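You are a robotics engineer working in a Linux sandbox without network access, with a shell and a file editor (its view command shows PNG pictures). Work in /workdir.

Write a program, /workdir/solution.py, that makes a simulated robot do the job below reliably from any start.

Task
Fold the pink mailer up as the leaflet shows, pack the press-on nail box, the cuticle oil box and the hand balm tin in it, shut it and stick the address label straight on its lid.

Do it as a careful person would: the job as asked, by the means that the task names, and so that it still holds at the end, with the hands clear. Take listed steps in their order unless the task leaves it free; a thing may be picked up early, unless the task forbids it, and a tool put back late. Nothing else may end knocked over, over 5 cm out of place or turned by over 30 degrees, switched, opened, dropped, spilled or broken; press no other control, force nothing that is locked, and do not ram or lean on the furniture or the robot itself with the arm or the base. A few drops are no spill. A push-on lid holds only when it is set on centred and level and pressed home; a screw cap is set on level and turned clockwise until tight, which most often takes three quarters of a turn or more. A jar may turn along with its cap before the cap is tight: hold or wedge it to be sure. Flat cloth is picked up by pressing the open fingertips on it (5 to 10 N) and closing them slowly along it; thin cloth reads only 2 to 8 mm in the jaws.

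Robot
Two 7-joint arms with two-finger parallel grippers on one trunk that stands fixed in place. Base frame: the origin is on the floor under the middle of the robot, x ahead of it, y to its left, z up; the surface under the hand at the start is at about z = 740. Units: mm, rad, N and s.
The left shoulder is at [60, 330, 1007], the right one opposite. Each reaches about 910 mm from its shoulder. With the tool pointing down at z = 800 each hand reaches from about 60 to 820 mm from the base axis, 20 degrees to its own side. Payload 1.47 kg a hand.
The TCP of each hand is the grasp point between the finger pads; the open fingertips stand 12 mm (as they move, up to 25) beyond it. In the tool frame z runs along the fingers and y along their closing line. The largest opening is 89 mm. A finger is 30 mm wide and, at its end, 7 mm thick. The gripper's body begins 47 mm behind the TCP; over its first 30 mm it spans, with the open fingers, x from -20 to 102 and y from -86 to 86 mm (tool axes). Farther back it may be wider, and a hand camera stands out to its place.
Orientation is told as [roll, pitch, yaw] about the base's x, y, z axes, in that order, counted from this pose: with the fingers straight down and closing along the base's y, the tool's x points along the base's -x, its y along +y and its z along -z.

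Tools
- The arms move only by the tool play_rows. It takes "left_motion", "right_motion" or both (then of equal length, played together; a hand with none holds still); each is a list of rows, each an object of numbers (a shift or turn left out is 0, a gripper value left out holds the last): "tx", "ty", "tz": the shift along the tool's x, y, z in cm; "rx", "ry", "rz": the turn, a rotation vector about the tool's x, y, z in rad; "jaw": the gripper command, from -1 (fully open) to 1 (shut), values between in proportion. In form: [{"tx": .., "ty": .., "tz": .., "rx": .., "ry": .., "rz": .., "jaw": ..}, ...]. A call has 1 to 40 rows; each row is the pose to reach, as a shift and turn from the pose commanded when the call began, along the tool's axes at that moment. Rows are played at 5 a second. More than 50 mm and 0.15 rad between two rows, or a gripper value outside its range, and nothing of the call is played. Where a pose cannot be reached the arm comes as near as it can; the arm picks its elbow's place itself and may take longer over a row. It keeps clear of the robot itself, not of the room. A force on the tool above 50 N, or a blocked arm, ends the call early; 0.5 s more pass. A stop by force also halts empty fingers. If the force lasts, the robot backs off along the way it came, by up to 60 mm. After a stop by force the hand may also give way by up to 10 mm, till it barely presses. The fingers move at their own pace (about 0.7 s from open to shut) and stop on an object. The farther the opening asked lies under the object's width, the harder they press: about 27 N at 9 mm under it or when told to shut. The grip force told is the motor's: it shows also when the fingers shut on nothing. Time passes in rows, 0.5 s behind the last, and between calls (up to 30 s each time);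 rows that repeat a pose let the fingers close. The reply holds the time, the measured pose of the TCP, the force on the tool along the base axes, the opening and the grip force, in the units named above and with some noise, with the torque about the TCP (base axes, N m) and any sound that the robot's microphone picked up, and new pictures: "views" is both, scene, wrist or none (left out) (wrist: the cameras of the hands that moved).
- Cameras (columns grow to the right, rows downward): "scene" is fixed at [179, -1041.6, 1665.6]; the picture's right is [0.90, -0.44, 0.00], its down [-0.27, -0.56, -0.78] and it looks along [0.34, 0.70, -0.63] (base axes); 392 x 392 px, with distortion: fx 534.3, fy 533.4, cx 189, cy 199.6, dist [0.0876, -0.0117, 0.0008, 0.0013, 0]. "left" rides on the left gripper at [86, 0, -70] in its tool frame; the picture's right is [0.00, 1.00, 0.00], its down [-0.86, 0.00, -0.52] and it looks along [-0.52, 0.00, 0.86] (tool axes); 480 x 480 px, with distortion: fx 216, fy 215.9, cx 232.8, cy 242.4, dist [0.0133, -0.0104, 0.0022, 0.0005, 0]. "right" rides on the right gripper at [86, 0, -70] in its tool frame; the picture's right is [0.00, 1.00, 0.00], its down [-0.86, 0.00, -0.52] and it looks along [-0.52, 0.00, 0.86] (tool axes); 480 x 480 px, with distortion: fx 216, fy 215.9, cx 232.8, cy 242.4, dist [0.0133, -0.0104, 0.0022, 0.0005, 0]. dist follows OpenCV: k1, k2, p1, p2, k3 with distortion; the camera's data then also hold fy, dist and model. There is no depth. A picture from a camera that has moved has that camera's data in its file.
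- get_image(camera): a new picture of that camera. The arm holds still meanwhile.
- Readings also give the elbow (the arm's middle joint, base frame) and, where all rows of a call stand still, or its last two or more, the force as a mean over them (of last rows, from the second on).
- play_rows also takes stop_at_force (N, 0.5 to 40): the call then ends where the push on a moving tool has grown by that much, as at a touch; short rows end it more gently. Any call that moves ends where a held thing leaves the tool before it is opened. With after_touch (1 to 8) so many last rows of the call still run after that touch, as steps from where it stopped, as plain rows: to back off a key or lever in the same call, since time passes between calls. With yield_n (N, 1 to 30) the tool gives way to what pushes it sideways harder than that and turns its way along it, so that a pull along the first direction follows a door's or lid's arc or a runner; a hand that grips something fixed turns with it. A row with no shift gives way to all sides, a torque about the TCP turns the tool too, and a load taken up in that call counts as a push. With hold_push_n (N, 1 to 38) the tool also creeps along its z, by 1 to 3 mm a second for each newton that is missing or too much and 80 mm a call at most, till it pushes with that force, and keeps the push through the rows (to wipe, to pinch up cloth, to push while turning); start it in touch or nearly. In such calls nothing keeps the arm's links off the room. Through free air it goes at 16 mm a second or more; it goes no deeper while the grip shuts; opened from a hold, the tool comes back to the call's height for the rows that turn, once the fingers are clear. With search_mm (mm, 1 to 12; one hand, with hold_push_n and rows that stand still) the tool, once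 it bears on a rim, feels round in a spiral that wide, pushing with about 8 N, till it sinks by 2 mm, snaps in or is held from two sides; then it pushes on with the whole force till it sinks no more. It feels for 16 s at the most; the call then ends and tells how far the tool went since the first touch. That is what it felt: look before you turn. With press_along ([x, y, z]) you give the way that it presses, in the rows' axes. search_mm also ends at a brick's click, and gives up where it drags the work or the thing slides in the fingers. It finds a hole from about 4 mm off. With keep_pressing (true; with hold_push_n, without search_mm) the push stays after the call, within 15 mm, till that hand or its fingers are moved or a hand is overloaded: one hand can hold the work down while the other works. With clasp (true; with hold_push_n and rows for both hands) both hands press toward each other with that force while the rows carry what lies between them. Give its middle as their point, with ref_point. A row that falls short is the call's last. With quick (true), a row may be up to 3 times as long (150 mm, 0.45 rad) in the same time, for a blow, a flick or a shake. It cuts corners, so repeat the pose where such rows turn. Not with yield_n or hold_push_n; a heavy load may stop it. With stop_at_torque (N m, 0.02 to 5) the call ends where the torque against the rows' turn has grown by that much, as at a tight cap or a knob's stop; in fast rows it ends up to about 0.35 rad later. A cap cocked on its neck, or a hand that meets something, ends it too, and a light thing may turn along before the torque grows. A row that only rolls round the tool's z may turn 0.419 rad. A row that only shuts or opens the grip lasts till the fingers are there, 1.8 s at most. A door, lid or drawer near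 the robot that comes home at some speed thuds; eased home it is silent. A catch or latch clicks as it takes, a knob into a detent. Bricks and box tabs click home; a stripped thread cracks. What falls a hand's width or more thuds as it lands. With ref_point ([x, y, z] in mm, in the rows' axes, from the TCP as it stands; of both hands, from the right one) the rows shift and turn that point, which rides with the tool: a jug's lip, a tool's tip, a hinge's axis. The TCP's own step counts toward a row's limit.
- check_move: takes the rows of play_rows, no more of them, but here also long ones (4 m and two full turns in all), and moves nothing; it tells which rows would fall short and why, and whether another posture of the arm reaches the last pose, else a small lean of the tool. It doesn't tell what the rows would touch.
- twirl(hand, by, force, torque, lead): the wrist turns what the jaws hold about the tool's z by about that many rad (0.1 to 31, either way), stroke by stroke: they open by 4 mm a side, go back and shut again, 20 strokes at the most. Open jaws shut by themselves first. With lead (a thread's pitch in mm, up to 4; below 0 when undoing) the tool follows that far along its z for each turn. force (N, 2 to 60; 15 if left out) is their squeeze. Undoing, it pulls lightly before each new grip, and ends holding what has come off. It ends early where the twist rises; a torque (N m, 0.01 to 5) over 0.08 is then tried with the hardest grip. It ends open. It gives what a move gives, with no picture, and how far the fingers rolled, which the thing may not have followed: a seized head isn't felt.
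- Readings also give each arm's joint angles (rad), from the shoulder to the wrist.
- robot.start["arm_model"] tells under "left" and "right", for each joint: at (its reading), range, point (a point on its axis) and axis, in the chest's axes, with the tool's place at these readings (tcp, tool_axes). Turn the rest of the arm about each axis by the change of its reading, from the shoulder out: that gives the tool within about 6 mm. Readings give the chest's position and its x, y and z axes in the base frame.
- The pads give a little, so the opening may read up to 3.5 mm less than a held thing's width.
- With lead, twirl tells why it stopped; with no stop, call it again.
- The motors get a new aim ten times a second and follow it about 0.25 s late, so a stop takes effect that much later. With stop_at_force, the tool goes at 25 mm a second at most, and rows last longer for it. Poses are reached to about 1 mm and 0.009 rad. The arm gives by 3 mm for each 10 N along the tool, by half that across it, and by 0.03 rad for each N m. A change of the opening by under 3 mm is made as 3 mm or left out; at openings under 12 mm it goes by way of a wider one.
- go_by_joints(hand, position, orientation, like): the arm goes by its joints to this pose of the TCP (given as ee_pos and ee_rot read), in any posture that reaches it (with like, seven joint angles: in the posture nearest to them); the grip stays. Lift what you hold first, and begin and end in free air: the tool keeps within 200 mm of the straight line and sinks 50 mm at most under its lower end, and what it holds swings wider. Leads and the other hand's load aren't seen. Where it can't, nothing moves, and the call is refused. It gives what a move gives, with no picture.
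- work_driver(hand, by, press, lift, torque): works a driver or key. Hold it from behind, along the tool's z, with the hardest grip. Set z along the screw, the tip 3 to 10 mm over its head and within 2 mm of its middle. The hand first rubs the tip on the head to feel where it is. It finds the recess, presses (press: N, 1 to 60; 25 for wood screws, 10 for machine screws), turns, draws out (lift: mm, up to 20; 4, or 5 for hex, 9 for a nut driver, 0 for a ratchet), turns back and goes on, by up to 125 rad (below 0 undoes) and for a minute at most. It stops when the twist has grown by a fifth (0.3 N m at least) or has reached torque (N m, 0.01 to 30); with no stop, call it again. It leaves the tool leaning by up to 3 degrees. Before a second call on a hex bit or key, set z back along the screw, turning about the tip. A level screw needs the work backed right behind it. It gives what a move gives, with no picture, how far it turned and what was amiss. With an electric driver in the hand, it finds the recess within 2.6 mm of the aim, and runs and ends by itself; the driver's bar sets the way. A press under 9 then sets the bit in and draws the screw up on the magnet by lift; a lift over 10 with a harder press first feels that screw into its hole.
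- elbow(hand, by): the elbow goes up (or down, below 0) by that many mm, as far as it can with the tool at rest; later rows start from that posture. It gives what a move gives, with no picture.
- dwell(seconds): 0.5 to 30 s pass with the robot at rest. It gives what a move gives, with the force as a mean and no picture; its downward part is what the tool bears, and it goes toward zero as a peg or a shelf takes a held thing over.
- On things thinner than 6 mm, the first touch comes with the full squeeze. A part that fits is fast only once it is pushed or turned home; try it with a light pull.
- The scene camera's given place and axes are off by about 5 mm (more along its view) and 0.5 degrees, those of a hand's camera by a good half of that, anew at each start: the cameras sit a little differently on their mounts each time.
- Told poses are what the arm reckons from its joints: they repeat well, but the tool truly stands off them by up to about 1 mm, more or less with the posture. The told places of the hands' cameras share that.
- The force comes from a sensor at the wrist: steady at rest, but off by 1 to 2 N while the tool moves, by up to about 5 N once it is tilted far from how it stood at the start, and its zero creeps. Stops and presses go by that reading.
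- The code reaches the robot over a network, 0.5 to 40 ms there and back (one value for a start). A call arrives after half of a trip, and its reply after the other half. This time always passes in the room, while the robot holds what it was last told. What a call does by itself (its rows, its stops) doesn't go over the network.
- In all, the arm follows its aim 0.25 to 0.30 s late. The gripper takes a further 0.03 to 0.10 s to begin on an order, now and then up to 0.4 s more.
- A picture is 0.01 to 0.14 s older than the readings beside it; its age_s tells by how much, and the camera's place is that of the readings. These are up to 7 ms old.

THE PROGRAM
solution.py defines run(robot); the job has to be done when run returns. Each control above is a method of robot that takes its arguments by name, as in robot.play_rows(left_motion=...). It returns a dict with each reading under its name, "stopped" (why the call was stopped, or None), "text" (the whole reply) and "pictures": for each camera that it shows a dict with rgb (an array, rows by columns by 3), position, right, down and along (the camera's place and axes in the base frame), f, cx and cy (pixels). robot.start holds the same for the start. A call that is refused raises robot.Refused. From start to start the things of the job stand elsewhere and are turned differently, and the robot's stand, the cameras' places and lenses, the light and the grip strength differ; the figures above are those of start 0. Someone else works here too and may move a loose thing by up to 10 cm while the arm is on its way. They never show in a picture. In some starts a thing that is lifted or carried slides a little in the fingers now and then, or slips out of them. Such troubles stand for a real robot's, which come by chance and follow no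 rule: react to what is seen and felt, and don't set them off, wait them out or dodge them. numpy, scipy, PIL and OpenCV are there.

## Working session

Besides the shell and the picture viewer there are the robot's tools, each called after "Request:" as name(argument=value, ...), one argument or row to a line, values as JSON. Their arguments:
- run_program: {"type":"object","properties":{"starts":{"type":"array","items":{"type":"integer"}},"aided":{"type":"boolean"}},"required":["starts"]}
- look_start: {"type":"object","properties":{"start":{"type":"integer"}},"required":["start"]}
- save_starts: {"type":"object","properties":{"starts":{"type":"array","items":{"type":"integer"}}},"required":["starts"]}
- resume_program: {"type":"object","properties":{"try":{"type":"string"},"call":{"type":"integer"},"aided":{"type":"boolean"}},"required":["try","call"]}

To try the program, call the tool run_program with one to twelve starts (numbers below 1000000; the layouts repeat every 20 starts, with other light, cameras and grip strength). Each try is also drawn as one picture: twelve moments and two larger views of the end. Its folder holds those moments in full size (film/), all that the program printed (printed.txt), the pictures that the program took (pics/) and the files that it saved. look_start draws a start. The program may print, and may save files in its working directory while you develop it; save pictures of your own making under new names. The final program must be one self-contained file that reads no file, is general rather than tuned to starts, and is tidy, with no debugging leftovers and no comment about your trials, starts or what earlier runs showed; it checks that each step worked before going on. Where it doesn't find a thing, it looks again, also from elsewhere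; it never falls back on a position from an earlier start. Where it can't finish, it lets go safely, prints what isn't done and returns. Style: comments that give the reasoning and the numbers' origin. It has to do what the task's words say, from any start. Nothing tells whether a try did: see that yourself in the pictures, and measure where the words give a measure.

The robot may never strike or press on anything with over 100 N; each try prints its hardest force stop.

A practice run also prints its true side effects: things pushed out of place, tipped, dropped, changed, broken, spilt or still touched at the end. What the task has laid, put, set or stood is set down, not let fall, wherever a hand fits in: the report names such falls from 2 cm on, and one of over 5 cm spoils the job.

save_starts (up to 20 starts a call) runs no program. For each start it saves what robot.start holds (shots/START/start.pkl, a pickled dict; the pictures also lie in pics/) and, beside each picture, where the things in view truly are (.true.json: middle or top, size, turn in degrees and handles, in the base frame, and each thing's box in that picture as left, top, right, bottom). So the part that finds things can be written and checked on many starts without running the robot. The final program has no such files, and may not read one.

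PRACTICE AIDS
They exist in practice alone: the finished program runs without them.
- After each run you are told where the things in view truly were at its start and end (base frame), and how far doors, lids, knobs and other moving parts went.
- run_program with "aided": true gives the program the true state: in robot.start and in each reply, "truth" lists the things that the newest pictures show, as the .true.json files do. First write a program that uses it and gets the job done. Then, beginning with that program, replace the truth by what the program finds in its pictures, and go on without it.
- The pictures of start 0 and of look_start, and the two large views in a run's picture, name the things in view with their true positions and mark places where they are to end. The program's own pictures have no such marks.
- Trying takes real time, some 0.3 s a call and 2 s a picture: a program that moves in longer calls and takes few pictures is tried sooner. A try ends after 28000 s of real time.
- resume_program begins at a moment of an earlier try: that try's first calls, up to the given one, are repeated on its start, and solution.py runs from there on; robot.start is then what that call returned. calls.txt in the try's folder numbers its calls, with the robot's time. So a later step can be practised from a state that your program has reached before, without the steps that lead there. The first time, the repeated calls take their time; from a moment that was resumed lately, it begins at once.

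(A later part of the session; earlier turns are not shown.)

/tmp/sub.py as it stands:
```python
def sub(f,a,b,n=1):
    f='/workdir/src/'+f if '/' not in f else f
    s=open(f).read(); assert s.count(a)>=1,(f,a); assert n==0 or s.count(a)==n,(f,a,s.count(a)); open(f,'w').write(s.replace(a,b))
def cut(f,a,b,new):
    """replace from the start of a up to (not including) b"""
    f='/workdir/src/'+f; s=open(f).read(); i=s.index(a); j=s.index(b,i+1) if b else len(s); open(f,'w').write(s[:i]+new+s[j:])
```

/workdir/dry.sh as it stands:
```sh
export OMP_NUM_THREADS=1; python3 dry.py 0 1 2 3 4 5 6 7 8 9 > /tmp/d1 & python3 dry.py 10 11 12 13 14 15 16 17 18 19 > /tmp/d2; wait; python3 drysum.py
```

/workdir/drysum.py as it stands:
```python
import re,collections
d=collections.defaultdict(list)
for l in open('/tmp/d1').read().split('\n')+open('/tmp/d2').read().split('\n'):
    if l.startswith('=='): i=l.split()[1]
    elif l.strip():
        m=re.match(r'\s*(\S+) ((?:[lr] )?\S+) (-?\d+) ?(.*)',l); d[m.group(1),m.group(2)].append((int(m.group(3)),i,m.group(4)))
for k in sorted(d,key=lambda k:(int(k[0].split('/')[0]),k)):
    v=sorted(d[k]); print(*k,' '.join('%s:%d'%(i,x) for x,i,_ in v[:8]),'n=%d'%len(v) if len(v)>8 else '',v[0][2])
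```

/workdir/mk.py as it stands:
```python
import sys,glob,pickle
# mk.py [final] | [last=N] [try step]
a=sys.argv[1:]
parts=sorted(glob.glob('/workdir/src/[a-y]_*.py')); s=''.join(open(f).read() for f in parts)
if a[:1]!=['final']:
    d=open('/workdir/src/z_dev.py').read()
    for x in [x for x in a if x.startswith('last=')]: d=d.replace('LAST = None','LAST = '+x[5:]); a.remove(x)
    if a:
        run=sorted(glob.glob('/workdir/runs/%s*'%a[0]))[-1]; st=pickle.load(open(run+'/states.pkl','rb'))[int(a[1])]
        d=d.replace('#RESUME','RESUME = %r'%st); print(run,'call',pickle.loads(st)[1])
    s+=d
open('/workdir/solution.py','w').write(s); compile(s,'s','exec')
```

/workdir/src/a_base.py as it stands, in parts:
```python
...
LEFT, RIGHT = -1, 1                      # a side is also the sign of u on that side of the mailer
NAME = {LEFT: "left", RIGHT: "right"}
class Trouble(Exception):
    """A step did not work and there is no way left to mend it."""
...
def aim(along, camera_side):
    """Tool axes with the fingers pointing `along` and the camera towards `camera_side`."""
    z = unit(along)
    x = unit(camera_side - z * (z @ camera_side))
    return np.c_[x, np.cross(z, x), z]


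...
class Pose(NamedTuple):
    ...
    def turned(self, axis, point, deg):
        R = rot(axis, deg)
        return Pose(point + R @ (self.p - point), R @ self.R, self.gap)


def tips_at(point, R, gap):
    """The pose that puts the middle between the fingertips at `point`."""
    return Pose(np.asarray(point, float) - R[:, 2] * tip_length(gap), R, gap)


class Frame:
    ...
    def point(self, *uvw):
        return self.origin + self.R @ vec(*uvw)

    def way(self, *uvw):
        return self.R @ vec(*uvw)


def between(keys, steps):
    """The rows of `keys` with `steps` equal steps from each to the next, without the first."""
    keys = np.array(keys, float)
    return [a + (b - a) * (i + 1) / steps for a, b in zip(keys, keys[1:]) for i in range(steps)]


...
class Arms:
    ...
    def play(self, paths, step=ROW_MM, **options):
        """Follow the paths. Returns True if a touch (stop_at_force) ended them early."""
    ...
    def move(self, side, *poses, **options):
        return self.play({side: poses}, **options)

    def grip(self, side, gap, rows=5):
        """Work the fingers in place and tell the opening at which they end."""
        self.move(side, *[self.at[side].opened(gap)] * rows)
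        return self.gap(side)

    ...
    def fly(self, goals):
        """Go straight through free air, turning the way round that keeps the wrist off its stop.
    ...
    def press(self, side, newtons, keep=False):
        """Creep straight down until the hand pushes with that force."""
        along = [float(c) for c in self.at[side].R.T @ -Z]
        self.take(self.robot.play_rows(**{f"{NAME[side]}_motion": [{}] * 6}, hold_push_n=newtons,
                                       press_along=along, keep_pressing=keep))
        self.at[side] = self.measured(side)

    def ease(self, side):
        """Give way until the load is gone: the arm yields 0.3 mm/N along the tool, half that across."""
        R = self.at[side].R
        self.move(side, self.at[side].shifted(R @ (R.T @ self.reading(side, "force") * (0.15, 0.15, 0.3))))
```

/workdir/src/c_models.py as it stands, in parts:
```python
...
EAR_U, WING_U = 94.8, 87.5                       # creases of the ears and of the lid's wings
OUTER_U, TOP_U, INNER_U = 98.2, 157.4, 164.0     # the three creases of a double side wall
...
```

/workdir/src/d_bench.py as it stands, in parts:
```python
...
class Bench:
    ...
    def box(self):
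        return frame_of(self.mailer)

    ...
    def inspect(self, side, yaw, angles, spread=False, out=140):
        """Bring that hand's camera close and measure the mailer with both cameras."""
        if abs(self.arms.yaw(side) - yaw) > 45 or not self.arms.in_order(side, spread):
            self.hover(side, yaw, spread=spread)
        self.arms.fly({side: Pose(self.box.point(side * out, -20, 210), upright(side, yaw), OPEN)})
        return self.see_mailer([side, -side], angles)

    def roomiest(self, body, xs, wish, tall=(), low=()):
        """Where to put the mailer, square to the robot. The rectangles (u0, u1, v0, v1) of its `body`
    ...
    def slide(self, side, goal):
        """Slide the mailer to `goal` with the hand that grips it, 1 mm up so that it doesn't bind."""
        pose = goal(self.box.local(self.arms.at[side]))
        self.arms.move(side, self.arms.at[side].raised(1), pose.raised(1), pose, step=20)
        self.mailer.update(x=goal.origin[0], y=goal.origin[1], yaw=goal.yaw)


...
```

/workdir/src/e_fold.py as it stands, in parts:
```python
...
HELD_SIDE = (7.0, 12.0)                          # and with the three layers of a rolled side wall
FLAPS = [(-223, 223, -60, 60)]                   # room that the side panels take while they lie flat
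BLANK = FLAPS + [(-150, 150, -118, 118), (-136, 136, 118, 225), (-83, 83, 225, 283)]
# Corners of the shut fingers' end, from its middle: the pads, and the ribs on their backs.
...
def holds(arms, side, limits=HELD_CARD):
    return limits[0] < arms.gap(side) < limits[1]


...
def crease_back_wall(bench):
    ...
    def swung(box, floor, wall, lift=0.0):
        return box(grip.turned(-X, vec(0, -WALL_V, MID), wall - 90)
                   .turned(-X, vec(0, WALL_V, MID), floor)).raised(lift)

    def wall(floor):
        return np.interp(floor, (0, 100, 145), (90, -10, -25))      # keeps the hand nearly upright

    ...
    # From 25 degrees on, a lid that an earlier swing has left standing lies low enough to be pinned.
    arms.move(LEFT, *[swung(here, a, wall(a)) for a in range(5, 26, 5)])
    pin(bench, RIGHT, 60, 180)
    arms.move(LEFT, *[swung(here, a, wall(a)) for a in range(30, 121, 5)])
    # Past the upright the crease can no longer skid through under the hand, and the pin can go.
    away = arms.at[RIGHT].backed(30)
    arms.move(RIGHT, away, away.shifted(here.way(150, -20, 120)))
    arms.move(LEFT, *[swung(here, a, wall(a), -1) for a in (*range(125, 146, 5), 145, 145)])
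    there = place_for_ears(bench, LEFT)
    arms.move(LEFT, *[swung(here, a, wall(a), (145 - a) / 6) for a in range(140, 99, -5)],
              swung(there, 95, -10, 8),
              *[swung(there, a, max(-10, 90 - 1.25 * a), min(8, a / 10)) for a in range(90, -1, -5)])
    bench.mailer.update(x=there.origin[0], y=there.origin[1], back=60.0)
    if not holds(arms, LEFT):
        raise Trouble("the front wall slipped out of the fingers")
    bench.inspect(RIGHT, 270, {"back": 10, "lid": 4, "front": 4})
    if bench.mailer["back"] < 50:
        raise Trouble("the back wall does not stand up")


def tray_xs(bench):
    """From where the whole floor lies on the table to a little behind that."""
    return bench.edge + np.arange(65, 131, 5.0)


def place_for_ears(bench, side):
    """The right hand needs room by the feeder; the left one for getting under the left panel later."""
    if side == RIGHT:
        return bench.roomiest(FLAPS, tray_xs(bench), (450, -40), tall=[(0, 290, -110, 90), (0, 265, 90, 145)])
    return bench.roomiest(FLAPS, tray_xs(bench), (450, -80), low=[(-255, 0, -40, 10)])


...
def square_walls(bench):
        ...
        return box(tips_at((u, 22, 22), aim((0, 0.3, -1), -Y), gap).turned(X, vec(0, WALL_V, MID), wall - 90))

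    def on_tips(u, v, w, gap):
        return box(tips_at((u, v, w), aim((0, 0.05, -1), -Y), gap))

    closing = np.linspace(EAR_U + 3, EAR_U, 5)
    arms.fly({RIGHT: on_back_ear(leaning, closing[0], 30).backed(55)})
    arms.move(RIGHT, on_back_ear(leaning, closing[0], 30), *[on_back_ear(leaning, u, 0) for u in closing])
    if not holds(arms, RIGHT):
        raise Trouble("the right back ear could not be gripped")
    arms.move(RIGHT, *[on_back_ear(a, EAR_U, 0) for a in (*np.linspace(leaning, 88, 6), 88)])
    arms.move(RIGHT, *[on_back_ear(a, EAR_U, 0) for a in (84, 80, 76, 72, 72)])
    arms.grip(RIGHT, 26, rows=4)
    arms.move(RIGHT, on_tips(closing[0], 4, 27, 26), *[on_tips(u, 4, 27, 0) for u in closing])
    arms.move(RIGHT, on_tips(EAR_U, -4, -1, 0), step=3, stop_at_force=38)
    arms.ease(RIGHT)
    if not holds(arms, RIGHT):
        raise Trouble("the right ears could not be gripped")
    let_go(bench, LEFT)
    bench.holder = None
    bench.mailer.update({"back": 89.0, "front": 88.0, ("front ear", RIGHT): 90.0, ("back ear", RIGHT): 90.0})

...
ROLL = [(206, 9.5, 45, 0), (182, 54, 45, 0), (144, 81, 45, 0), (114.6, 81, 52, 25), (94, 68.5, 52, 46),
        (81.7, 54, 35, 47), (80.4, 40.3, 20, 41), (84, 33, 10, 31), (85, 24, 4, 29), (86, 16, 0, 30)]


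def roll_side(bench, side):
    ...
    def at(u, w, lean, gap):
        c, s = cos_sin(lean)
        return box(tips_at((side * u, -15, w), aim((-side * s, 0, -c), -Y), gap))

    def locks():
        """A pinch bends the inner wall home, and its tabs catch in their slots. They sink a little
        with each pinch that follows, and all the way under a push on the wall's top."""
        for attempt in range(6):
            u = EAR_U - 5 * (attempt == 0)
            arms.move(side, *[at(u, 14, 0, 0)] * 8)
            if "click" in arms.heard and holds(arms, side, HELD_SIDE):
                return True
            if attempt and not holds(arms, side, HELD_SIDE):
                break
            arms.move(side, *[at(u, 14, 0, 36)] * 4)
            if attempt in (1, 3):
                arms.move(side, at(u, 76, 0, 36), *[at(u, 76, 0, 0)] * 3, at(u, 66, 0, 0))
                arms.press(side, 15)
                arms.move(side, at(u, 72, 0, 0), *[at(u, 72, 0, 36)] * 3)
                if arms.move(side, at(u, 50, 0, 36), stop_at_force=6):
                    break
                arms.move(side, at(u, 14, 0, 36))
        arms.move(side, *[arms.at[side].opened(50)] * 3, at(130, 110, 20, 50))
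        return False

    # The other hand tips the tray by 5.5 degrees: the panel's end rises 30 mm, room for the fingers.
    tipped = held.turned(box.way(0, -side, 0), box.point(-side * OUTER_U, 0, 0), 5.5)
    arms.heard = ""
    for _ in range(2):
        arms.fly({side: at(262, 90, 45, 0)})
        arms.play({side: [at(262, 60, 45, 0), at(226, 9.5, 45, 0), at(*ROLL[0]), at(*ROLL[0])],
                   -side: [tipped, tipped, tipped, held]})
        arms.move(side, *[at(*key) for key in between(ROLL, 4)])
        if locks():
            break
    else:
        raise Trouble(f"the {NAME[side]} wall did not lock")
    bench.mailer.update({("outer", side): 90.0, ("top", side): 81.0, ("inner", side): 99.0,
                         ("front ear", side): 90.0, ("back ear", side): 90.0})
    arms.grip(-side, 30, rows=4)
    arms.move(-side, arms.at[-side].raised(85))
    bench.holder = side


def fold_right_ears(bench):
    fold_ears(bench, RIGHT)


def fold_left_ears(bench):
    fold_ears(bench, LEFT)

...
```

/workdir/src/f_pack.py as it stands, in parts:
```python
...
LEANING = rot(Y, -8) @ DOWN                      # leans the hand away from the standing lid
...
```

View /workdir/runs/067_start36/film.png

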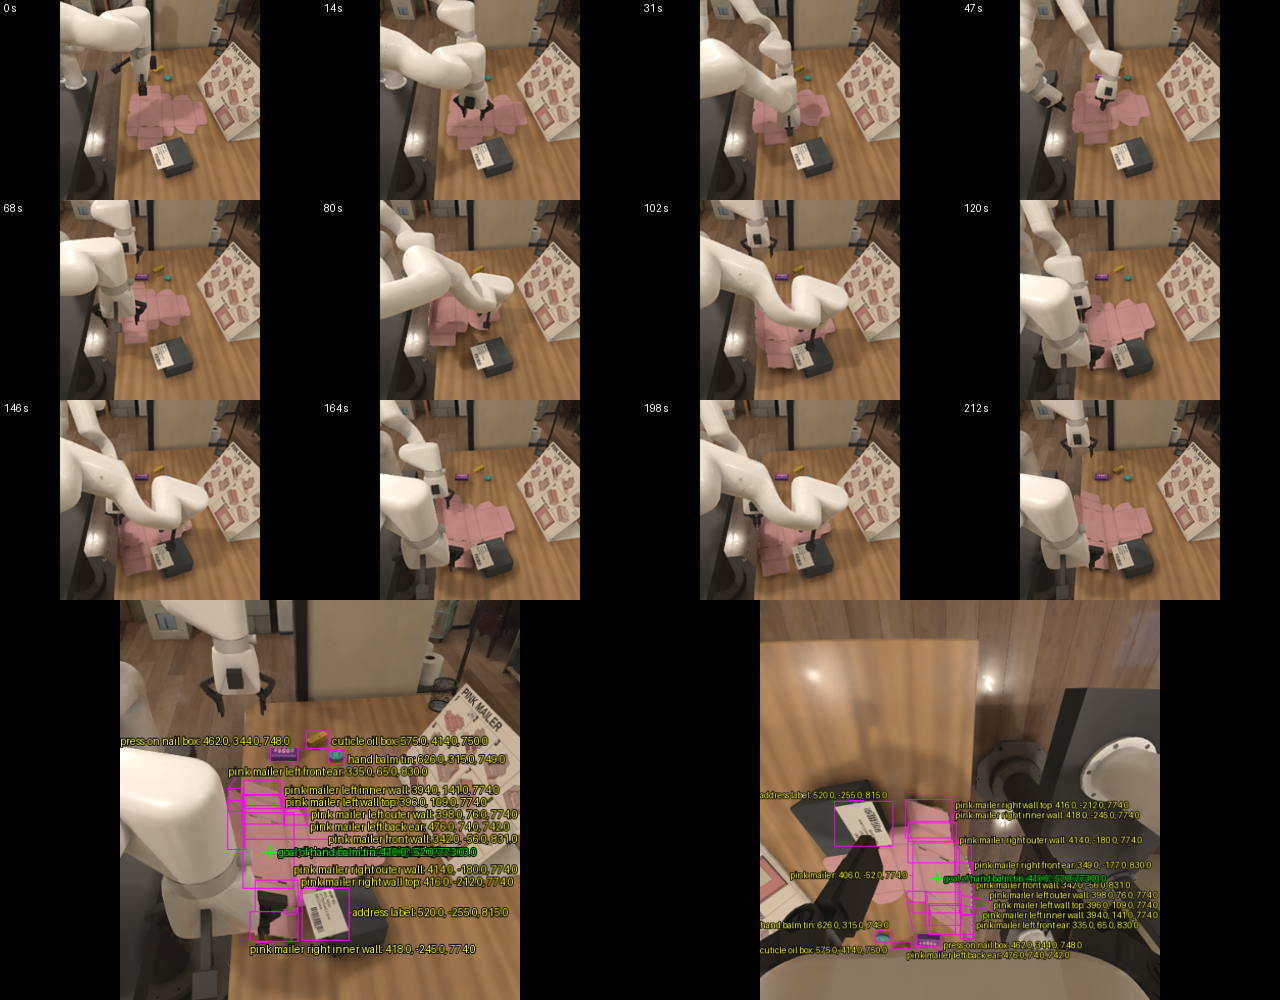

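```bash
cd /workdir
cat > /tmp/e1.py <<'EOF'
exec(open('/tmp/sub.py').read())
f='src/e_fold.py'
cut(f,'    there = place_for_ears(bench, LEFT)\n','    bench.inspect(RIGHT, 270, {"back": 10',
'''    arms.move(LEFT, *[swung(here, a, wall(a), (145 - a) / 6) for a in range(140, 94, -5)],
              *[swung(here, a, max(-10, 90 - 1.25 * a), min(8, a / 10)) for a in range(90, -1, -5)])
    bench.mailer["back"] = 60.0
    if not holds(arms, LEFT):
        raise Trouble("the front wall slipped out of the fingers")
    bench.slide(LEFT, place_for_ears(bench, LEFT))
''')
sub(f,'''bench.roomiest(FLAPS, tray_xs(bench), (450, -40), tall''','''bench.roomiest(LEANING, tray_xs(bench), (450, -40), tall''')
sub(f,'''bench.roomiest(FLAPS, tray_xs(bench), (450, -80), low''','''bench.roomiest(LEANING, tray_xs(bench), (450, -80), low''')
sub(f,'''BLANK = FLAPS +''','''LEANING = FLAPS + [(-150, 150, 60, 110)]         # with the back wall, its ears and the wings' feet
BLANK = FLAPS +''')
cut(f,'    arms.move(RIGHT, on_tips(closing[0], 4, 27, 26)','    if not holds(arms, RIGHT):\n        raise Trouble("the right ears',
'''    arms.move(RIGHT, on_tips(closing[0], 4, 26), *[on_tips(u, 4, 0) for u in closing])
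    # Rocking the hand keeps the pads sliding.
    arms.move(RIGHT, *[on_tips(EAR_U, max(4 - row, -3), 0, lean) for row, lean in enumerate((3, 7, 11, 7) * 4 + (3,))],
              hold_push_n=38)
    arms.ease(RIGHT)
''')
sub(f,'''    def on_tips(u, v, w, gap):
        return box(tips_at((u, v, w), aim((0, 0.05, -1), -Y), gap))
''','''    def on_tips(u, v, gap, lean=3):
        return box(tips_at((u, v, 28), aim((0, np.tan(np.radians(lean)), -1), -Y), gap))
''')
cut(f,'    def locks():','    bench.mailer.update({("outer", side)',
'''    # The other hand tips the tray by 5.5 degrees: the panel's end rises 30 mm, room for the fingers.
    tipped = held.turned(box.way(0, -side, 0), box.point(-side * OUTER_U, 0, 0), 5.5)
    arms.fly({side: at(262, 90, 45, 0)})
    arms.play({side: [at(262, 60, 45, 0), at(226, 9.5, 45, 0), at(*ROLL[0]), at(*ROLL[0])],
               -side: [tipped, tipped, tipped, held]})
    arms.heard = ""
    for keys in (ROLL, ROLL_AGAIN, ROLL_AGAIN):
        arms.move(side, at(*keys[0]), *[at(*key) for key in between(keys, 4)])
        # Two pinches bend the inner wall home, and its tabs catch in their slots. A push on the
        # wall's top seats them.
        for u in (EAR_U - 5, EAR_U):
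            arms.move(side, *[at(u, 14, 0, 0)] * 8, *[at(u, 14, 0, 36)] * 5)
        arms.move(side, at(EAR_U, 90, 0, 36), *[at(EAR_U, 90, 0, 0)] * 3, at(EAR_U, 70, 0, 0))
        arms.press(side, 15)
        arms.move(side, at(EAR_U, 90, 0, 0), *[at(EAR_U, 90, 0, 36)] * 2)
        if "click" in arms.heard:
            break
        arms.move(side, at(190, 110, 52, 46))
    else:
        raise Trouble(f"the {NAME[side]} wall did not lock")
    arms.move(side, at(EAR_U, 30, 0, 36))
    arms.grip(side, 0)
    if not holds(arms, side, HELD_SIDE):
        raise Trouble(f"the {NAME[side]} wall could not be gripped")
''')
sub(f,'''(85, 24, 4, 29), (86, 16, 0, 30)]
''','''(85, 24, 4, 29), (86, 16, 0, 30)]
ROLL_AGAIN = [(180, 58, 52, 46), *ROLL[4:]]      # a panel that has sprung back stands curled, half open
''')
EOF
cat /tmp/sub.py; python3 /tmp/e1.py && cat src/f_pack.py src/g_shut.py src/h_label.py
```

```text
def sub(f,a,b,n=1):
    f='/workdir/src/'+f if '/' not in f else f
    s=open(f).read(); assert s.count(a)>=1,(f,a); assert n==0 or s.count(a)==n,(f,a,s.count(a)); open(f,'w').write(s.replace(a,b))
def cut(f,a,b,new):
    """replace from the start of a up to (not including) b"""
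    f='/workdir/src/'+f; s=open(f).read(); i=s.index(a); j=s.index(b,i+1) if b else len(s); open(f,'w').write(s[:i]+new+s[j:])Traceback (most recent call last):
  File "/tmp/e1.py", line 3, in <module>
    cut(f,'    there = place_for_ears(bench, LEFT)\n','    bench.inspect(RIGHT, 270, {"back": 10',
    ~~~^^^^^^^^^^^^^^^^^^^^^^^^^^^^^^^^^^^^^^^^^^^^^^^^^^^^^^^^^^^^^^^^^^^^^^^^^^^^^^^^^^^^^^^^^^^
    '''    arms.move(LEFT, *[swung(here, a, wall(a), (145 - a) / 6) for a in range(140, 94, -5)],
    ^^^^^^^^^^^^^^^^^^^^^^^^^^^^^^^^^^^^^^^^^^^^^^^^^^^^^^^^^^^^^^^^^^^^^^^^^^^^^^^^^^^^^^^^^^^^^
    ...<4 lines>...
        bench.slide(LEFT, place_for_ears(bench, LEFT))
        ^^^^^^^^^^^^^^^^^^^^^^^^^^^^^^^^^^^^^^^^^^^^^^
    ''')
    ^^^^
  File "<string>", line 6, in cut
FileNotFoundError: [Errno 2] No such file or directory: '/workdir/src/src/e_fold.py'
```

```bash
cd /workdir && sed -i "s#f='src/e_fold.py'#f='e_fold.py'#" /tmp/e1.py && python3 /tmp/e1.py && cp /tmp/sub.py /workdir/sub_helpers.py && cat src/f_pack.py src/g_shut.py src/h_label.py
```

```text
# ---------------------------------------------------------------- packing
# The goods lie side by side within 70 mm of the middle, which leaves room for the lid's wings. For
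# each: u and v where it is lowered, and the hand's turn, which keeps it off the walls and the lid.

PLACES = {NAILS: (-34, 2, 0), OIL: (25, 4, 0), TIN: (45, 0, 55)}
LEANING = rot(Y, -8) @ DOWN                      # leans the hand away from the standing lid
TIP_HEIGHT = 5.0                                 # fingertips above a thing's underside
TRAY_HEIGHT = 62.0


def place_tray(bench):
    """Slide the tray to where it stays, with room for the left hand to pick and for the right hand
    to lie level with the label, and let go of it."""
    take_side(bench, RIGHT)
    goal = bench.roomiest([(-100, 100, -60, 60)], tray_xs(bench), (450, -60),
                          tall=[(0, 400, -70, 20), (0, 190, -100, 90)], low=[(-270, 100, -130, 130)])
    bench.slide(RIGHT, goal)
    bench.arms.grip(RIGHT, 30, rows=4)
    bench.arms.move(RIGHT, bench.arms.at[RIGHT].raised(85))
    bench.holder = None
    bench.inspect(RIGHT, 270, {"back": 2, "lid": 4}, out=235)


def grasp(bench, good):
    """The grasp across the thing, of the possible turns the one that keeps the fingers clearest of
    its neighbours and the camera off the lid, and otherwise needs the least turning later."""
    model, box = bench.things[good], bench.box
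    others = np.vstack([block.border(there) for block, there in bench.things.items() if block is not good])

    def pose(yaw):
        return tips_at(frame_of(model).point(0, 0, TIP_HEIGHT), rot(Z, yaw) @ LEANING, good.width)

    def cost(yaw):
        p, R, _ = pose(yaw)
        beside = np.abs((others - p) @ R)[:, :2] - (15, good.width / 2 + 20)
        u, v, _ = box.R.T @ (p + R @ vec(86, 0, -70) - box.origin)
        to_lid = np.hypot(max(abs(u) - 135, 0), v - 61)
        return yaw + 100 * max(5 - beside.max(1).min(), 0) + 100 * max(45 - to_lid, 0)

    yaws = np.arange(30, 330, 10) if good.round else np.arange((model["yaw"] - 25) % 180 + 25, 330, 180)
    return pose(min(yaws, key=cost))


def locate(bench, good):
    """Find the thing again from straight above. If it has been moved, look wider from higher up."""
    for height, span in ((110, 40), (260, 200), (330, 350)):
        above = grasp(bench, good).raised(height).opened(min(good.width + 30, OPEN))
        bench.arms.fly({LEFT: bench.arms.eased(LEFT, above)})
        before = frame_of(bench.things[good]).origin
        if bench.find(good, bench.look(LEFT), span):
            return height == 110 and np.linalg.norm(frame_of(bench.things[good]).origin - before) < 15
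    raise Trouble(f"the {good.name} was not found")


def pick(bench, good):
    """Take the thing off the table, and tell if that worked."""
    arms = bench.arms
    if not locate(bench, good):
        return False
    pose = grasp(bench, good).opened(good.width + 14)
    arms.fly({LEFT: pose.raised(good.height + 8)})
    if not arms.move(LEFT, pose, stop_at_force=5):
        # 4 mm under its width is about the lightest grip that these jaws have.
        if abs(arms.grip(LEFT, good.width - 4) - good.width) < 3.6:
            return True
        arms.grip(LEFT, good.width + 14)
    arms.move(LEFT, arms.at[LEFT].raised(60))
    return False


def put_in(bench, good):
    """Carry the thing low over the table and round the lid, lift it over the side wall and set it
    down by touch."""
    arms = bench.arms
    u, v, turn = PLACES[good]

    def at(u, v, w, turn=turn):
        R = rot(Z, 90 + turn) @ LEANING
        return bench.box(tips_at((u, v, w + TIP_HEIGHT), R, good.width)).opened(None)

    arms.carrying = LEFT
    lifted = arms.at[LEFT].raised(30)
    arms.move(LEFT, lifted, lifted.shifted(bench.box.way(min(-260 - bench.box.local(lifted).p[0], 0), 0, 0)))
    arms.fly({LEFT: at(-260, -10, 30, max(turn, 30))})
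    bench.see_mailer([RIGHT])
    over = TRAY_HEIGHT + 20
    arms.move(LEFT, at(-175, -5, over), at(u, v - 4, over), at(u, v, 35))
    if arms.reading(LEFT, "finger_force") < 4:
        raise Slipped()
    arms.move(LEFT, at(u, v, -2), stop_at_force=3)
    arms.carrying = None
    arms.grip(LEFT, good.width + 6, rows=4)
    arms.move(LEFT, arms.at[LEFT].shifted(bench.box.way(0, -5, 85)))


def close_up(bench):
    """Push the two boxes together to the left: the fingers' room between them is needed for the tin."""
    def at(u, w):
        return bench.box(against(vec(u - MID, 0, w), X, aim((0.3, 0.14, -1), -Y)))

    start, end = PLACES[OIL][0] + OIL.width / 2 + 6, NAILS.width + OIL.width - 69
    bench.arms.move(LEFT, *[at(start, 90)] * 3, at(start, 10))
    bench.arms.move(LEFT, at(end, 10), at(end + 5, 10), step=5)
    bench.arms.move(LEFT, at(end + 5, 100))


def packed(bench, good, views):
    """Is the thing seen inside the tray?"""
    middle = dict(zip("xyz", bench.box.point(0, 0, CARD)), yaw=0.0)
    seen, score = search(views, good.shape, middle, good.colour, middle["z"] + good.height, 80,
                         [0] if good.round else range(-90, 90, 10), cell=2)
    u, v, _ = bench.box.R.T @ (frame_of(seen).origin - bench.box.origin)
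    inside = score > 0.25 and abs(u) < 80 and abs(v) < 50
    if inside:
        bench.things[good] = seen
    return inside


def pack_goods(bench):
    arms, angles = bench.arms, {"back": 2, "lid": 4}
    bench.inspect(LEFT, 25, angles)
    for good in GOODS[len(bench.packed):]:
        for attempt in range(7):
            if attempt == 0 or arms.at[LEFT].p[2] > bench.box.origin[2] + 200:
                bench.hover(LEFT, 25)
            if not pick(bench, good):
                continue
            try:
                put_in(bench, good)
                if good is OIL:
                    close_up(bench)
            except Slipped:
                arms.carrying = None
                bench.things[good].update(zip("xy", arms.at[LEFT].p))
                arms.move(LEFT, arms.at[LEFT].raised(90))
            if packed(bench, good, bench.inspect(LEFT, 25, angles)[:1]):
                bench.packed.append(good)
                break
        else:
            raise Trouble(f"the {good.name} could not be packed")


# ---------------------------------------------------------------- shutting

LID_AT = vec(0, 61.5, 60.3)                      # the lid's crease, with the back wall upright
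LID_LENGTH = LID_V - BACK_V


def slanted(side):
    """Fingers pointing in and down from that side, closing across the standing lid."""
    return aim((-side, 0, -1), side * X)


def wing_sweep(side, wing):
    """Shut fingers behind a wing of the standing lid, 32 mm from its crease."""
    c, s = cos_sin(wing)
    return against(vec(side * (WING_U + 32 * c), LID_AT[1] - 32 * s, 128), vec(side * s, c, 0), slanted(side))


def wing_pinch(side, wing):
    """Open jaws with one finger on the wing and the other behind the lid, ready to squeeze."""
    c, s = cos_sin(wing)
    turn = rot(Z, side * np.interp(wing, (100, 150), (25, 0)))
    R, across, normal = turn @ slanted(side), turn @ Y, vec(side * s, c, 0)
    front = vec(side * (WING_U + 26 * c), LID_AT[1] - 26 * s, 122) + normal * (MID + 15 * abs(R[:, 0] @ normal))
    gap = (LID_AT[1] + np.interp(wing, (100, 150), (18, 4)) - front[1]) / across[1]
    return tips_at(front + across * gap / 2, R, gap)


def flap_sweep(side, flap):
    """Shut fingers behind the tuck flap of the standing lid, 34 mm from its crease."""
    c, s = cos_sin(flap)
    point = LID_AT + vec(side * 10, 0.5 - 34 * s, LID_LENGTH + 34 * c)
    return against(point, vec(0, c, s), aim(-Z, side * X))


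def closing_side(bench):
    """The hand on whose side the mailer stands has the reach to work over its middle."""
    return LEFT if bench.mailer["y"] > 0 else RIGHT


def crease_lid(bench):
    """Fold the tuck flap and both wings far enough to stay inside the walls. The mailer is light,
    so one hand always holds the lid. A wing is swept round and then squeezed flat, which leaves it
    at 103 degrees; that squeeze is also the hold while the other hand folds the second wing."""
    arms, side = bench.arms, closing_side(bench)
    if bench.mailer["lid"] > 60:
        return
    bench.hover(-side, 270)
    bench.inspect(side, 270, {"back": 2, "lid": 4})
    box = bench.box

    def fold_wing(s):
        arms.fly({s: box(wing_sweep(s, -25)).shifted(box.way(s * 60, 0, 60))})
        path = [box(wing_sweep(s, a)) for a in (-25, *range(-10, 150, 12), 150, 150, *range(130, 59, -20))]
        arms.move(s, *path, path[-1].shifted(box.way(s * 50, 0, 50)))
        arms.fly({s: box(wing_pinch(s, 65)).backed(70)})
        arms.move(s, *[box(wing_pinch(s, a)) for a in (65, *range(72, 161, 8))],
                  *[box(tips_at((s * (WING_U - 24), LID_AT[1] - 2, 122), slanted(s), 0))] * 5)
        if not holds(arms, s, (3.5, 12)):
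            raise Trouble("the lid's wing could not be squeezed flat")

    hold = box(tips_at((-side * 74, LID_AT[1], 112), slanted(-side), 0))
    arms.fly({-side: hold.backed(90).opened(40)})
    arms.move(-side, hold.opened(40))
    arms.grip(-side, 0)
    if not holds(arms, -side):
        raise Trouble("the lid could not be gripped")

    path = [box(flap_sweep(side, a)) for a in (-20, *range(-10, 161, 10), 160, *range(140, 39, -20))]
    arms.move(side, arms.at[side].raised(90))
    arms.fly({side: path[0].raised(50)})
    arms.move(side, *path, path[-1].raised(30), path[-1].shifted(box.way(side * 150, 30, 60)))

    fold_wing(side)
    arms.grip(-side, 30, rows=4)
    arms.move(-side, hold.backed(90).opened(30))
    fold_wing(-side)
    release = {s: [box(wing_pinch(s, a)) for a in range(160, 79, -20)] for s in NAME}
    arms.play({s: path + [path[-1].backed(70)] for s, path in release.items()})
    bench.mailer.update({"flap": 78.0, ("wing", LEFT): 103.0, ("wing", RIGHT): 103.0})


def cage(side, lid, flap, out):
    """Jaws over the crease between lid and tuck flap, with the lid `lid` degrees short of shut: the
    rear fingertip is on the lid, the front one on the flap, `out` from the crease."""
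    c, s = cos_sin(lid)
    crease, normal = vec(side * 10, 59.5 - LID_LENGTH * c, LID_AT[2] + LID_LENGTH * s), vec(0, s, c)
    tilt = rot(X, -0.7 * max(0, lid - flap / 2))
    c, s = cos_sin(lid - flap)
    front = crease + vec(0, -c, s) * out + vec(0, s, c) * MID
    gap = (MID - (front - crease) @ normal) / (tilt @ Y @ normal)
    return tips_at(front + tilt @ Y * gap / 2, aim(tilt @ -Z, side * X), gap)


def lid_push(side, lid):
    """The rear fingertip on the lid near its front edge, the front one clear of the front wall."""
    c, s = cos_sin(lid)
    front = 59.5 - LID_LENGTH * c - 14
    rear = 59.5 - (LID_LENGTH - 50) * c + MID * s
    w = LID_AT[2] + (LID_LENGTH - 50) * s + MID * c
    return tips_at((side * 10, (front + rear) / 2, w), aim(-Z, side * X), rear - front)


# How far the lid is short of shut, the flap's fold, and the front finger's place on the flap. The
# flap is bent in past square just while its end passes the front wall.
CLOSING = [(86, 72, 30), (70, 80, 32), (50, 90, 30), (35, 102, 28), (24, 106, 24), (17, 102, 19)]


def lid_is_home(bench, side):
    """Press the lid down near its front edge and let it up slowly: let go at once, it would spring
    out. Pictures from above can't tell its last few degrees, but the height of a light touch does."""
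    arms, box = bench.arms, bench.box
    over = box(tips_at((side * 10, -35, TRAY_HEIGHT + 12), aim(-Z, side * X), 0))
    arms.move(side, arms.at[side].raised(20), *[over.raised(15)] * 3, over)
    for newtons in (8, 18):
        arms.press(side, newtons)
        arms.move(side, arms.at[side].raised(12), step=1.5)
        arms.move(side, over.raised(-15), stop_at_force=1.5)
        ajar = arms.measured(side).p[2] - over.raised(-12).p[2]
        if ajar < 5:
            break
    arms.move(side, arms.at[side].raised(6), step=1.5)
    arms.move(side, arms.at[side].raised(60))
    return ajar < 5


def shut_lid(bench):
    arms, side = bench.arms, closing_side(bench)
    bench.hover(-side, 270)
    bench.inspect(side, 270, {"back": 2, "lid": 6, "flap": 8, ("wing", LEFT): 8, ("wing", RIGHT): 8})
    if bench.mailer["lid"] < 60:
        box = bench.box
        over = box(cage(side, 86, 66, 30))
        over = over.opened(over.gap + 16)
        arms.move(side, arms.at[side].raised(50))
        arms.fly({side: arms.eased(side, over.raised(45))})
        path = [box(cage(side, *key)) for key in (CLOSING[0], *between(CLOSING, 4))]
        arms.move(side, over, *path)
        arms.move(side, *[box(lid_push(side, a)) for a in (14, 11, 8, 6, 4, 2, 1, 0, -1, -2, -3)], stop_at_force=15)
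        if arms.measured(side).p[2] > box(lid_push(side, 5)).p[2]:
            # Lifted straight, the jaws would take the mailer with them.
            arms.move(side, *[pose.opened(OPEN) for pose in path[::-2]], over.raised(30).opened(OPEN))
            raise Trouble("the lid stood on a wall")
        arms.move(side, arms.at[side].raised(15), step=5)
        bench.mailer.update({"lid": 90.0, "flap": 90.0, ("wing", LEFT): 90.0, ("wing", RIGHT): 90.0})
    if not lid_is_home(bench, side):
        raise Trouble("the lid did not stay shut")


# ---------------------------------------------------------------- the label
# The label's frame is like the mailer's: u along its length, v towards the feeder. It is handled as
# three stiff thirds that bend at u = 16 and u = -16. A straight pull would drag the feeder along;
# peeled from its right end it comes off with a few newtons.

THIRD = LABEL.length / 3
BEND = vec(THIRD / 2, 0, 0)
PINCH = vec(34, -27, 0)                          # on the strip that stands out from the feeder
ON_LID = (20, 0, 62.5)                           # the label's middle, as the leaflet shows it


def label_grip(skew, roll, bend=BEND, gap=0):
    """Level fingers, turned by `skew` from the label's length, on its right third. That is rolled
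    up by `roll` about its bend, and the bend is then brought to `bend`."""
    level = tips_at(PINCH, rot(Z, -skew) @ aim(-X, Y), 0)
    return level.turned(-Y, BEND, roll).shifted(bend - BEND).opened(gap)


def skew_for(bench):
    """A feeder that stands far off is only reached from somewhat nearer the robot."""
    label, shoulder = frame_of(bench.things[LABEL]), bench.arms.shoulder[RIGHT]
    return next((skew for skew in range(0, 30, 5)
                 if np.linalg.norm(label(label_grip(skew, 0)).backed(WRIST + 35).p - shoulder) < REACH[1]), 30)


def arc(centre_u, radius, deg):
    c, s = cos_sin(deg)
    return vec(centre_u + radius * c, 0, radius * s)


def hanging_label_shape(model):
    """The label hanging from the fingers, with its thirds sloping down by three angles."""
    frame, ends = frame_of(model), [BEND + arc(0, THIRD, model["held"]), BEND]
    for slope in (model["middle"], model["free"]):
        ends.append(ends[-1] - arc(0, THIRD, slope))
    ends, half = np.array(ends) @ frame.R.T + frame.origin, frame.way(0, LABEL.width / 2, 0)
    return [vec(a - half, a + half, b + half, b - half) for a, b in zip(ends, ends[1:])]


def peel_label(bench):
    """Take the label off the feeder, and tell the skew of the grip."""
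    arms = bench.arms
    for attempt in range(4):
        was = frame_of(bench.things[LABEL])
        arms.fly({RIGHT: arms.eased(RIGHT, was(tips_at((0, -10, 120 + 50 * attempt), aim(-Z, Y), 24)))})
        views = bench.look(RIGHT)
        if not bench.find(LABEL, views, 200):
            continue
        label, skew = frame_of(bench.things[LABEL]), skew_for(bench)
        arms.fly({RIGHT: label(label_grip(skew, 40, gap=24)).raised(60)})
        views += bench.look(RIGHT)
        model, agreeing = fit(views, LABEL.shape, bench.things[LABEL], dict(x=3, y=3, z=1, yaw=2), WHITE, spacing=4)
        if agreeing < 200:
            continue
        bench.things[LABEL], label = model, frame_of(model)
        pinch = label(label_grip(skew, 0, gap=24))
        arms.move(RIGHT, pinch.backed(35).raised(50))
        if arms.move(RIGHT, pinch.backed(35), pinch, stop_at_force=8):
            arms.move(RIGHT, pinch.backed(35), pinch.backed(35).raised(80))
            continue
        arms.grip(RIGHT, 0)
        arms.carrying = RIGHT
        second = arc(-THIRD / 2, THIRD, 40)
        bends = [arc(-THIRD / 2, THIRD, a) for a in np.linspace(0, 40, 13)]
        bends += [second + arc(-THIRD, THIRD, a) for a in np.linspace(0, 40, 13)]
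        arms.move(RIGHT, *[label(label_grip(skew, a)) for a in range(4, 41, 4)],
                  *[label(label_grip(skew, 40, bend)) for bend in bends])
        arms.move(RIGHT, arms.at[RIGHT].raised(40))
        return skew
    raise Trouble("the label was not found")


def lay_label(bench):
    """Lay the label on the lid with the right hand, and take it from there with the left."""
    arms = bench.arms
    bench.hover(RIGHT, 270)
    bench.inspect(LEFT, 270, {})
    skew = peel_label(bench)
    bench.see_mailer([LEFT])
    lid = Frame(bench.box.point(*ON_LID), bench.box.yaw)
    arms.fly({RIGHT: lid(label_grip(skew, 10, BEND + 70 * Z)), LEFT: lid(tips_at((-30, 0, 150), aim(-Z, -X), 60))})
    views = bench.look(LEFT)
    model = dict(zip("xyz", lid.point(0, 0, 70)), yaw=lid.yaw, held=10.0, middle=22.0, free=30.0)
    model, agreeing = fit(views, hanging_label_shape, model, dict(x=4, y=4, yaw=5, middle=10, free=10), WHITE, spacing=4)
    if agreeing < 100:
        arms.carrying = None
        raise Trouble("the label is not in the fingers")
    # Lay the hand's path so that the label as it really hangs, not as it was meant to, lands square.
    seen = Frame((model["x"], model["y"], lid.origin[2]), model["yaw"])

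    def laying(roll, bend):
        return lid(seen.local(lid(label_grip(skew, roll, bend))))

    # The free end touches first; the bend then swings down about it, so that the label lies flat.
    arms.play({RIGHT: [laying(10, arc(-48, 63.8, 26) + 6 * Z)], LEFT: [lid(dab(-THIRD, 70))]})
    arms.move(RIGHT, *[laying(np.interp(a, (3, 26), (40, 10)), arc(-48, 63.8, a)) for a in range(26, -1, -2)])
    arms.move(LEFT, lid(dab(-THIRD, 5)))
    arms.press(LEFT, 10, keep=True)
    arms.carrying = None
    arms.grip(RIGHT, 8, rows=4)
    away = arms.at[RIGHT].backed(35)
    arms.move(RIGHT, away, step=8)
    arms.move(RIGHT, away.backed(40).raised(120))
    arms.move(LEFT, arms.at[LEFT].raised(12), step=1.5)


def dab(u, w, gap=0):
    return tips_at((u, 0, w), aim((0.35, 0, -1), -X), gap)


def rub_label(bench):
    """Dab each third down, in the middle and with parted fingertips along both edges; the fingers'
    aim 4 mm under the lid makes about 12 N. Then measure how the label lies."""
    arms, lid = bench.arms, Frame(bench.box.point(*ON_LID), bench.box.yaw)
    arms.fly({LEFT: lid(dab(-THIRD, 12))})
    for gap in (0, 36):
        arms.move(LEFT, *[lid(dab(u, w, gap)) for u in (-THIRD, 0, THIRD) for w in (12, 12, 4, -4, -4, -4, 0, 3, 12)])
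    arms.move(LEFT, lid(tips_at((-30, 0, 150), aim(-Z, -X), 60)))
    views = bench.see_mailer([LEFT])
    model = dict(zip("xyz", bench.box.point(*ON_LID)), yaw=bench.box.yaw)
    model, agreeing = fit(views, LABEL.shape, model, dict(x=5, y=5, yaw=5), WHITE, spacing=4)
    if agreeing < 120 or abs(model["yaw"] - bench.box.yaw) > 5:
        raise Trouble("the label does not lie flat and straight")
```

```bash
cd /workdir && sed -i 's/LEANING/WALLED/g' src/e_fold.py && sed -i 's/^WALLED = FLAPS + \[(-150, 150, 60, 110)\]         #/WALLED = FLAPS + [(-150, 150, 60, 110)]          #/' src/e_fold.py && python3 mk.py && sh dry.sh | cut -c1-170 | tail -30; nproc
```

```text
4/fold_ears:231 r J7 0:0 10:0 12:0 19:0 2:0 4:0 8:0 1:1 n=13 [ -83 52 77 137 -17 38 -175]
4/fold_ears:232 r J7 0:2 1:2 10:2 12:2 19:2 2:2 4:2 8:2 n=12 [ -64 59 64 124 -21 33 -173]
5/ease:284 r J7 1:7 13:8  [-149 -11 164 137 4 29 -168]
5/roll_side:294 l J7 13:2  [-105 65 86 142 -28 51 -173]
5/roll_side:295 l J7 13:1 3:7  [-102 65 80 142 -30 48 -174]
5/roll_side:295 l nail 19:3 8:3  knuckle+
5/roll_side:295 r J3 1:0 19:0  [-161 -10 175 139 11 28 -175]
5/roll_side:295 r J7 8:0 9:0 0:1 13:1 14:1 17:1 2:1 11:2 n=16 [-135 -5 154 146 16 25 -175]
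5/roll_side:295 r SHORT 19:-2 1:-1  [-162 -4 175 147 9 25 -175]
5/roll_side:299 l J6~0 19:1 9:3 8:5 12:6  [ -41 57 69 139 -18 1 -154]
5/roll_side:299 l J7 13:5  [ -90 65 70 144 -36 34 -170]
5/roll_side:299 l nail 19:3 8:3  knuckle+
5/roll_side:318 r J3 19:1 1:2  [-160 -4 174 146 -1 27 -165]
5/roll_side:318 r J7 13:8  [ -90 -24 126 131 31 36 -167]
5/roll_side:319 r J3 19:1 1:3  [-160 2 174 145 -2 35 -165]
5/square_walls:255 r J7 0:0 1:0 11:0 12:0 14:0 15:0 16:0 17:0 n=19 [-102 -22 113 118 24 65 -175]
5/square_walls:256 r J7 0:0 1:0 11:0 12:0 13:0 14:0 15:0 16:0 n=19 [-133 -22 147 114 18 61 -175]
5/square_walls:259 r J7 0:0 1:0 11:0 12:0 13:0 14:0 15:0 16:0 n=19 [-136 -24 152 117 18 57 -175]
5/square_walls:260 r J7 1:3 13:3 19:4 0:5 14:5 17:5 18:5 3:5 n=19 [-151 -18 165 126 8 39 -172]
5/square_walls:261 r J7 1:3 13:3 19:4 0:5 14:5 17:5 18:5 3:5 n=19 [-151 -18 165 126 8 39 -172]
5/square_walls:262 r J7 1:6 13:6 19:8  [-149 -12 164 136 5 29 -169]
5/square_walls:264 r J7 13:6 1:7  [ -91 -26 126 130 33 37 -169]
6/hover:111 r J3 19:1 1:4  [-161 12 174 141 -2 49 -159]
6/roll_side:294 r J7 10:2 1:4 4:6 19:7  [ -89 59 82 136 -20 43 -173]
6/roll_side:295 r J7 10:0 1:3 4:4 19:5  [ -86 60 76 136 -22 40 -175]
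6/roll_side:299 r J6~0 3:5 18:6  [ -51 60 70 143 -27 5 -152]
6/roll_side:299 r J7 10:3 1:6  [ -73 62 67 137 -26 27 -172]
7/hover:111 r J7 1:0 10:0 18:0 3:4  [ -42 -8 48 135 7 51 -175]
7/place_tray:21 r J7 1:0 10:3 18:3  [ -61 -6 71 135 8 48 -175]
8/hover:111 l J7 16:5 2:7  [ -37 -35 40 139 25 70 -170]
2
```

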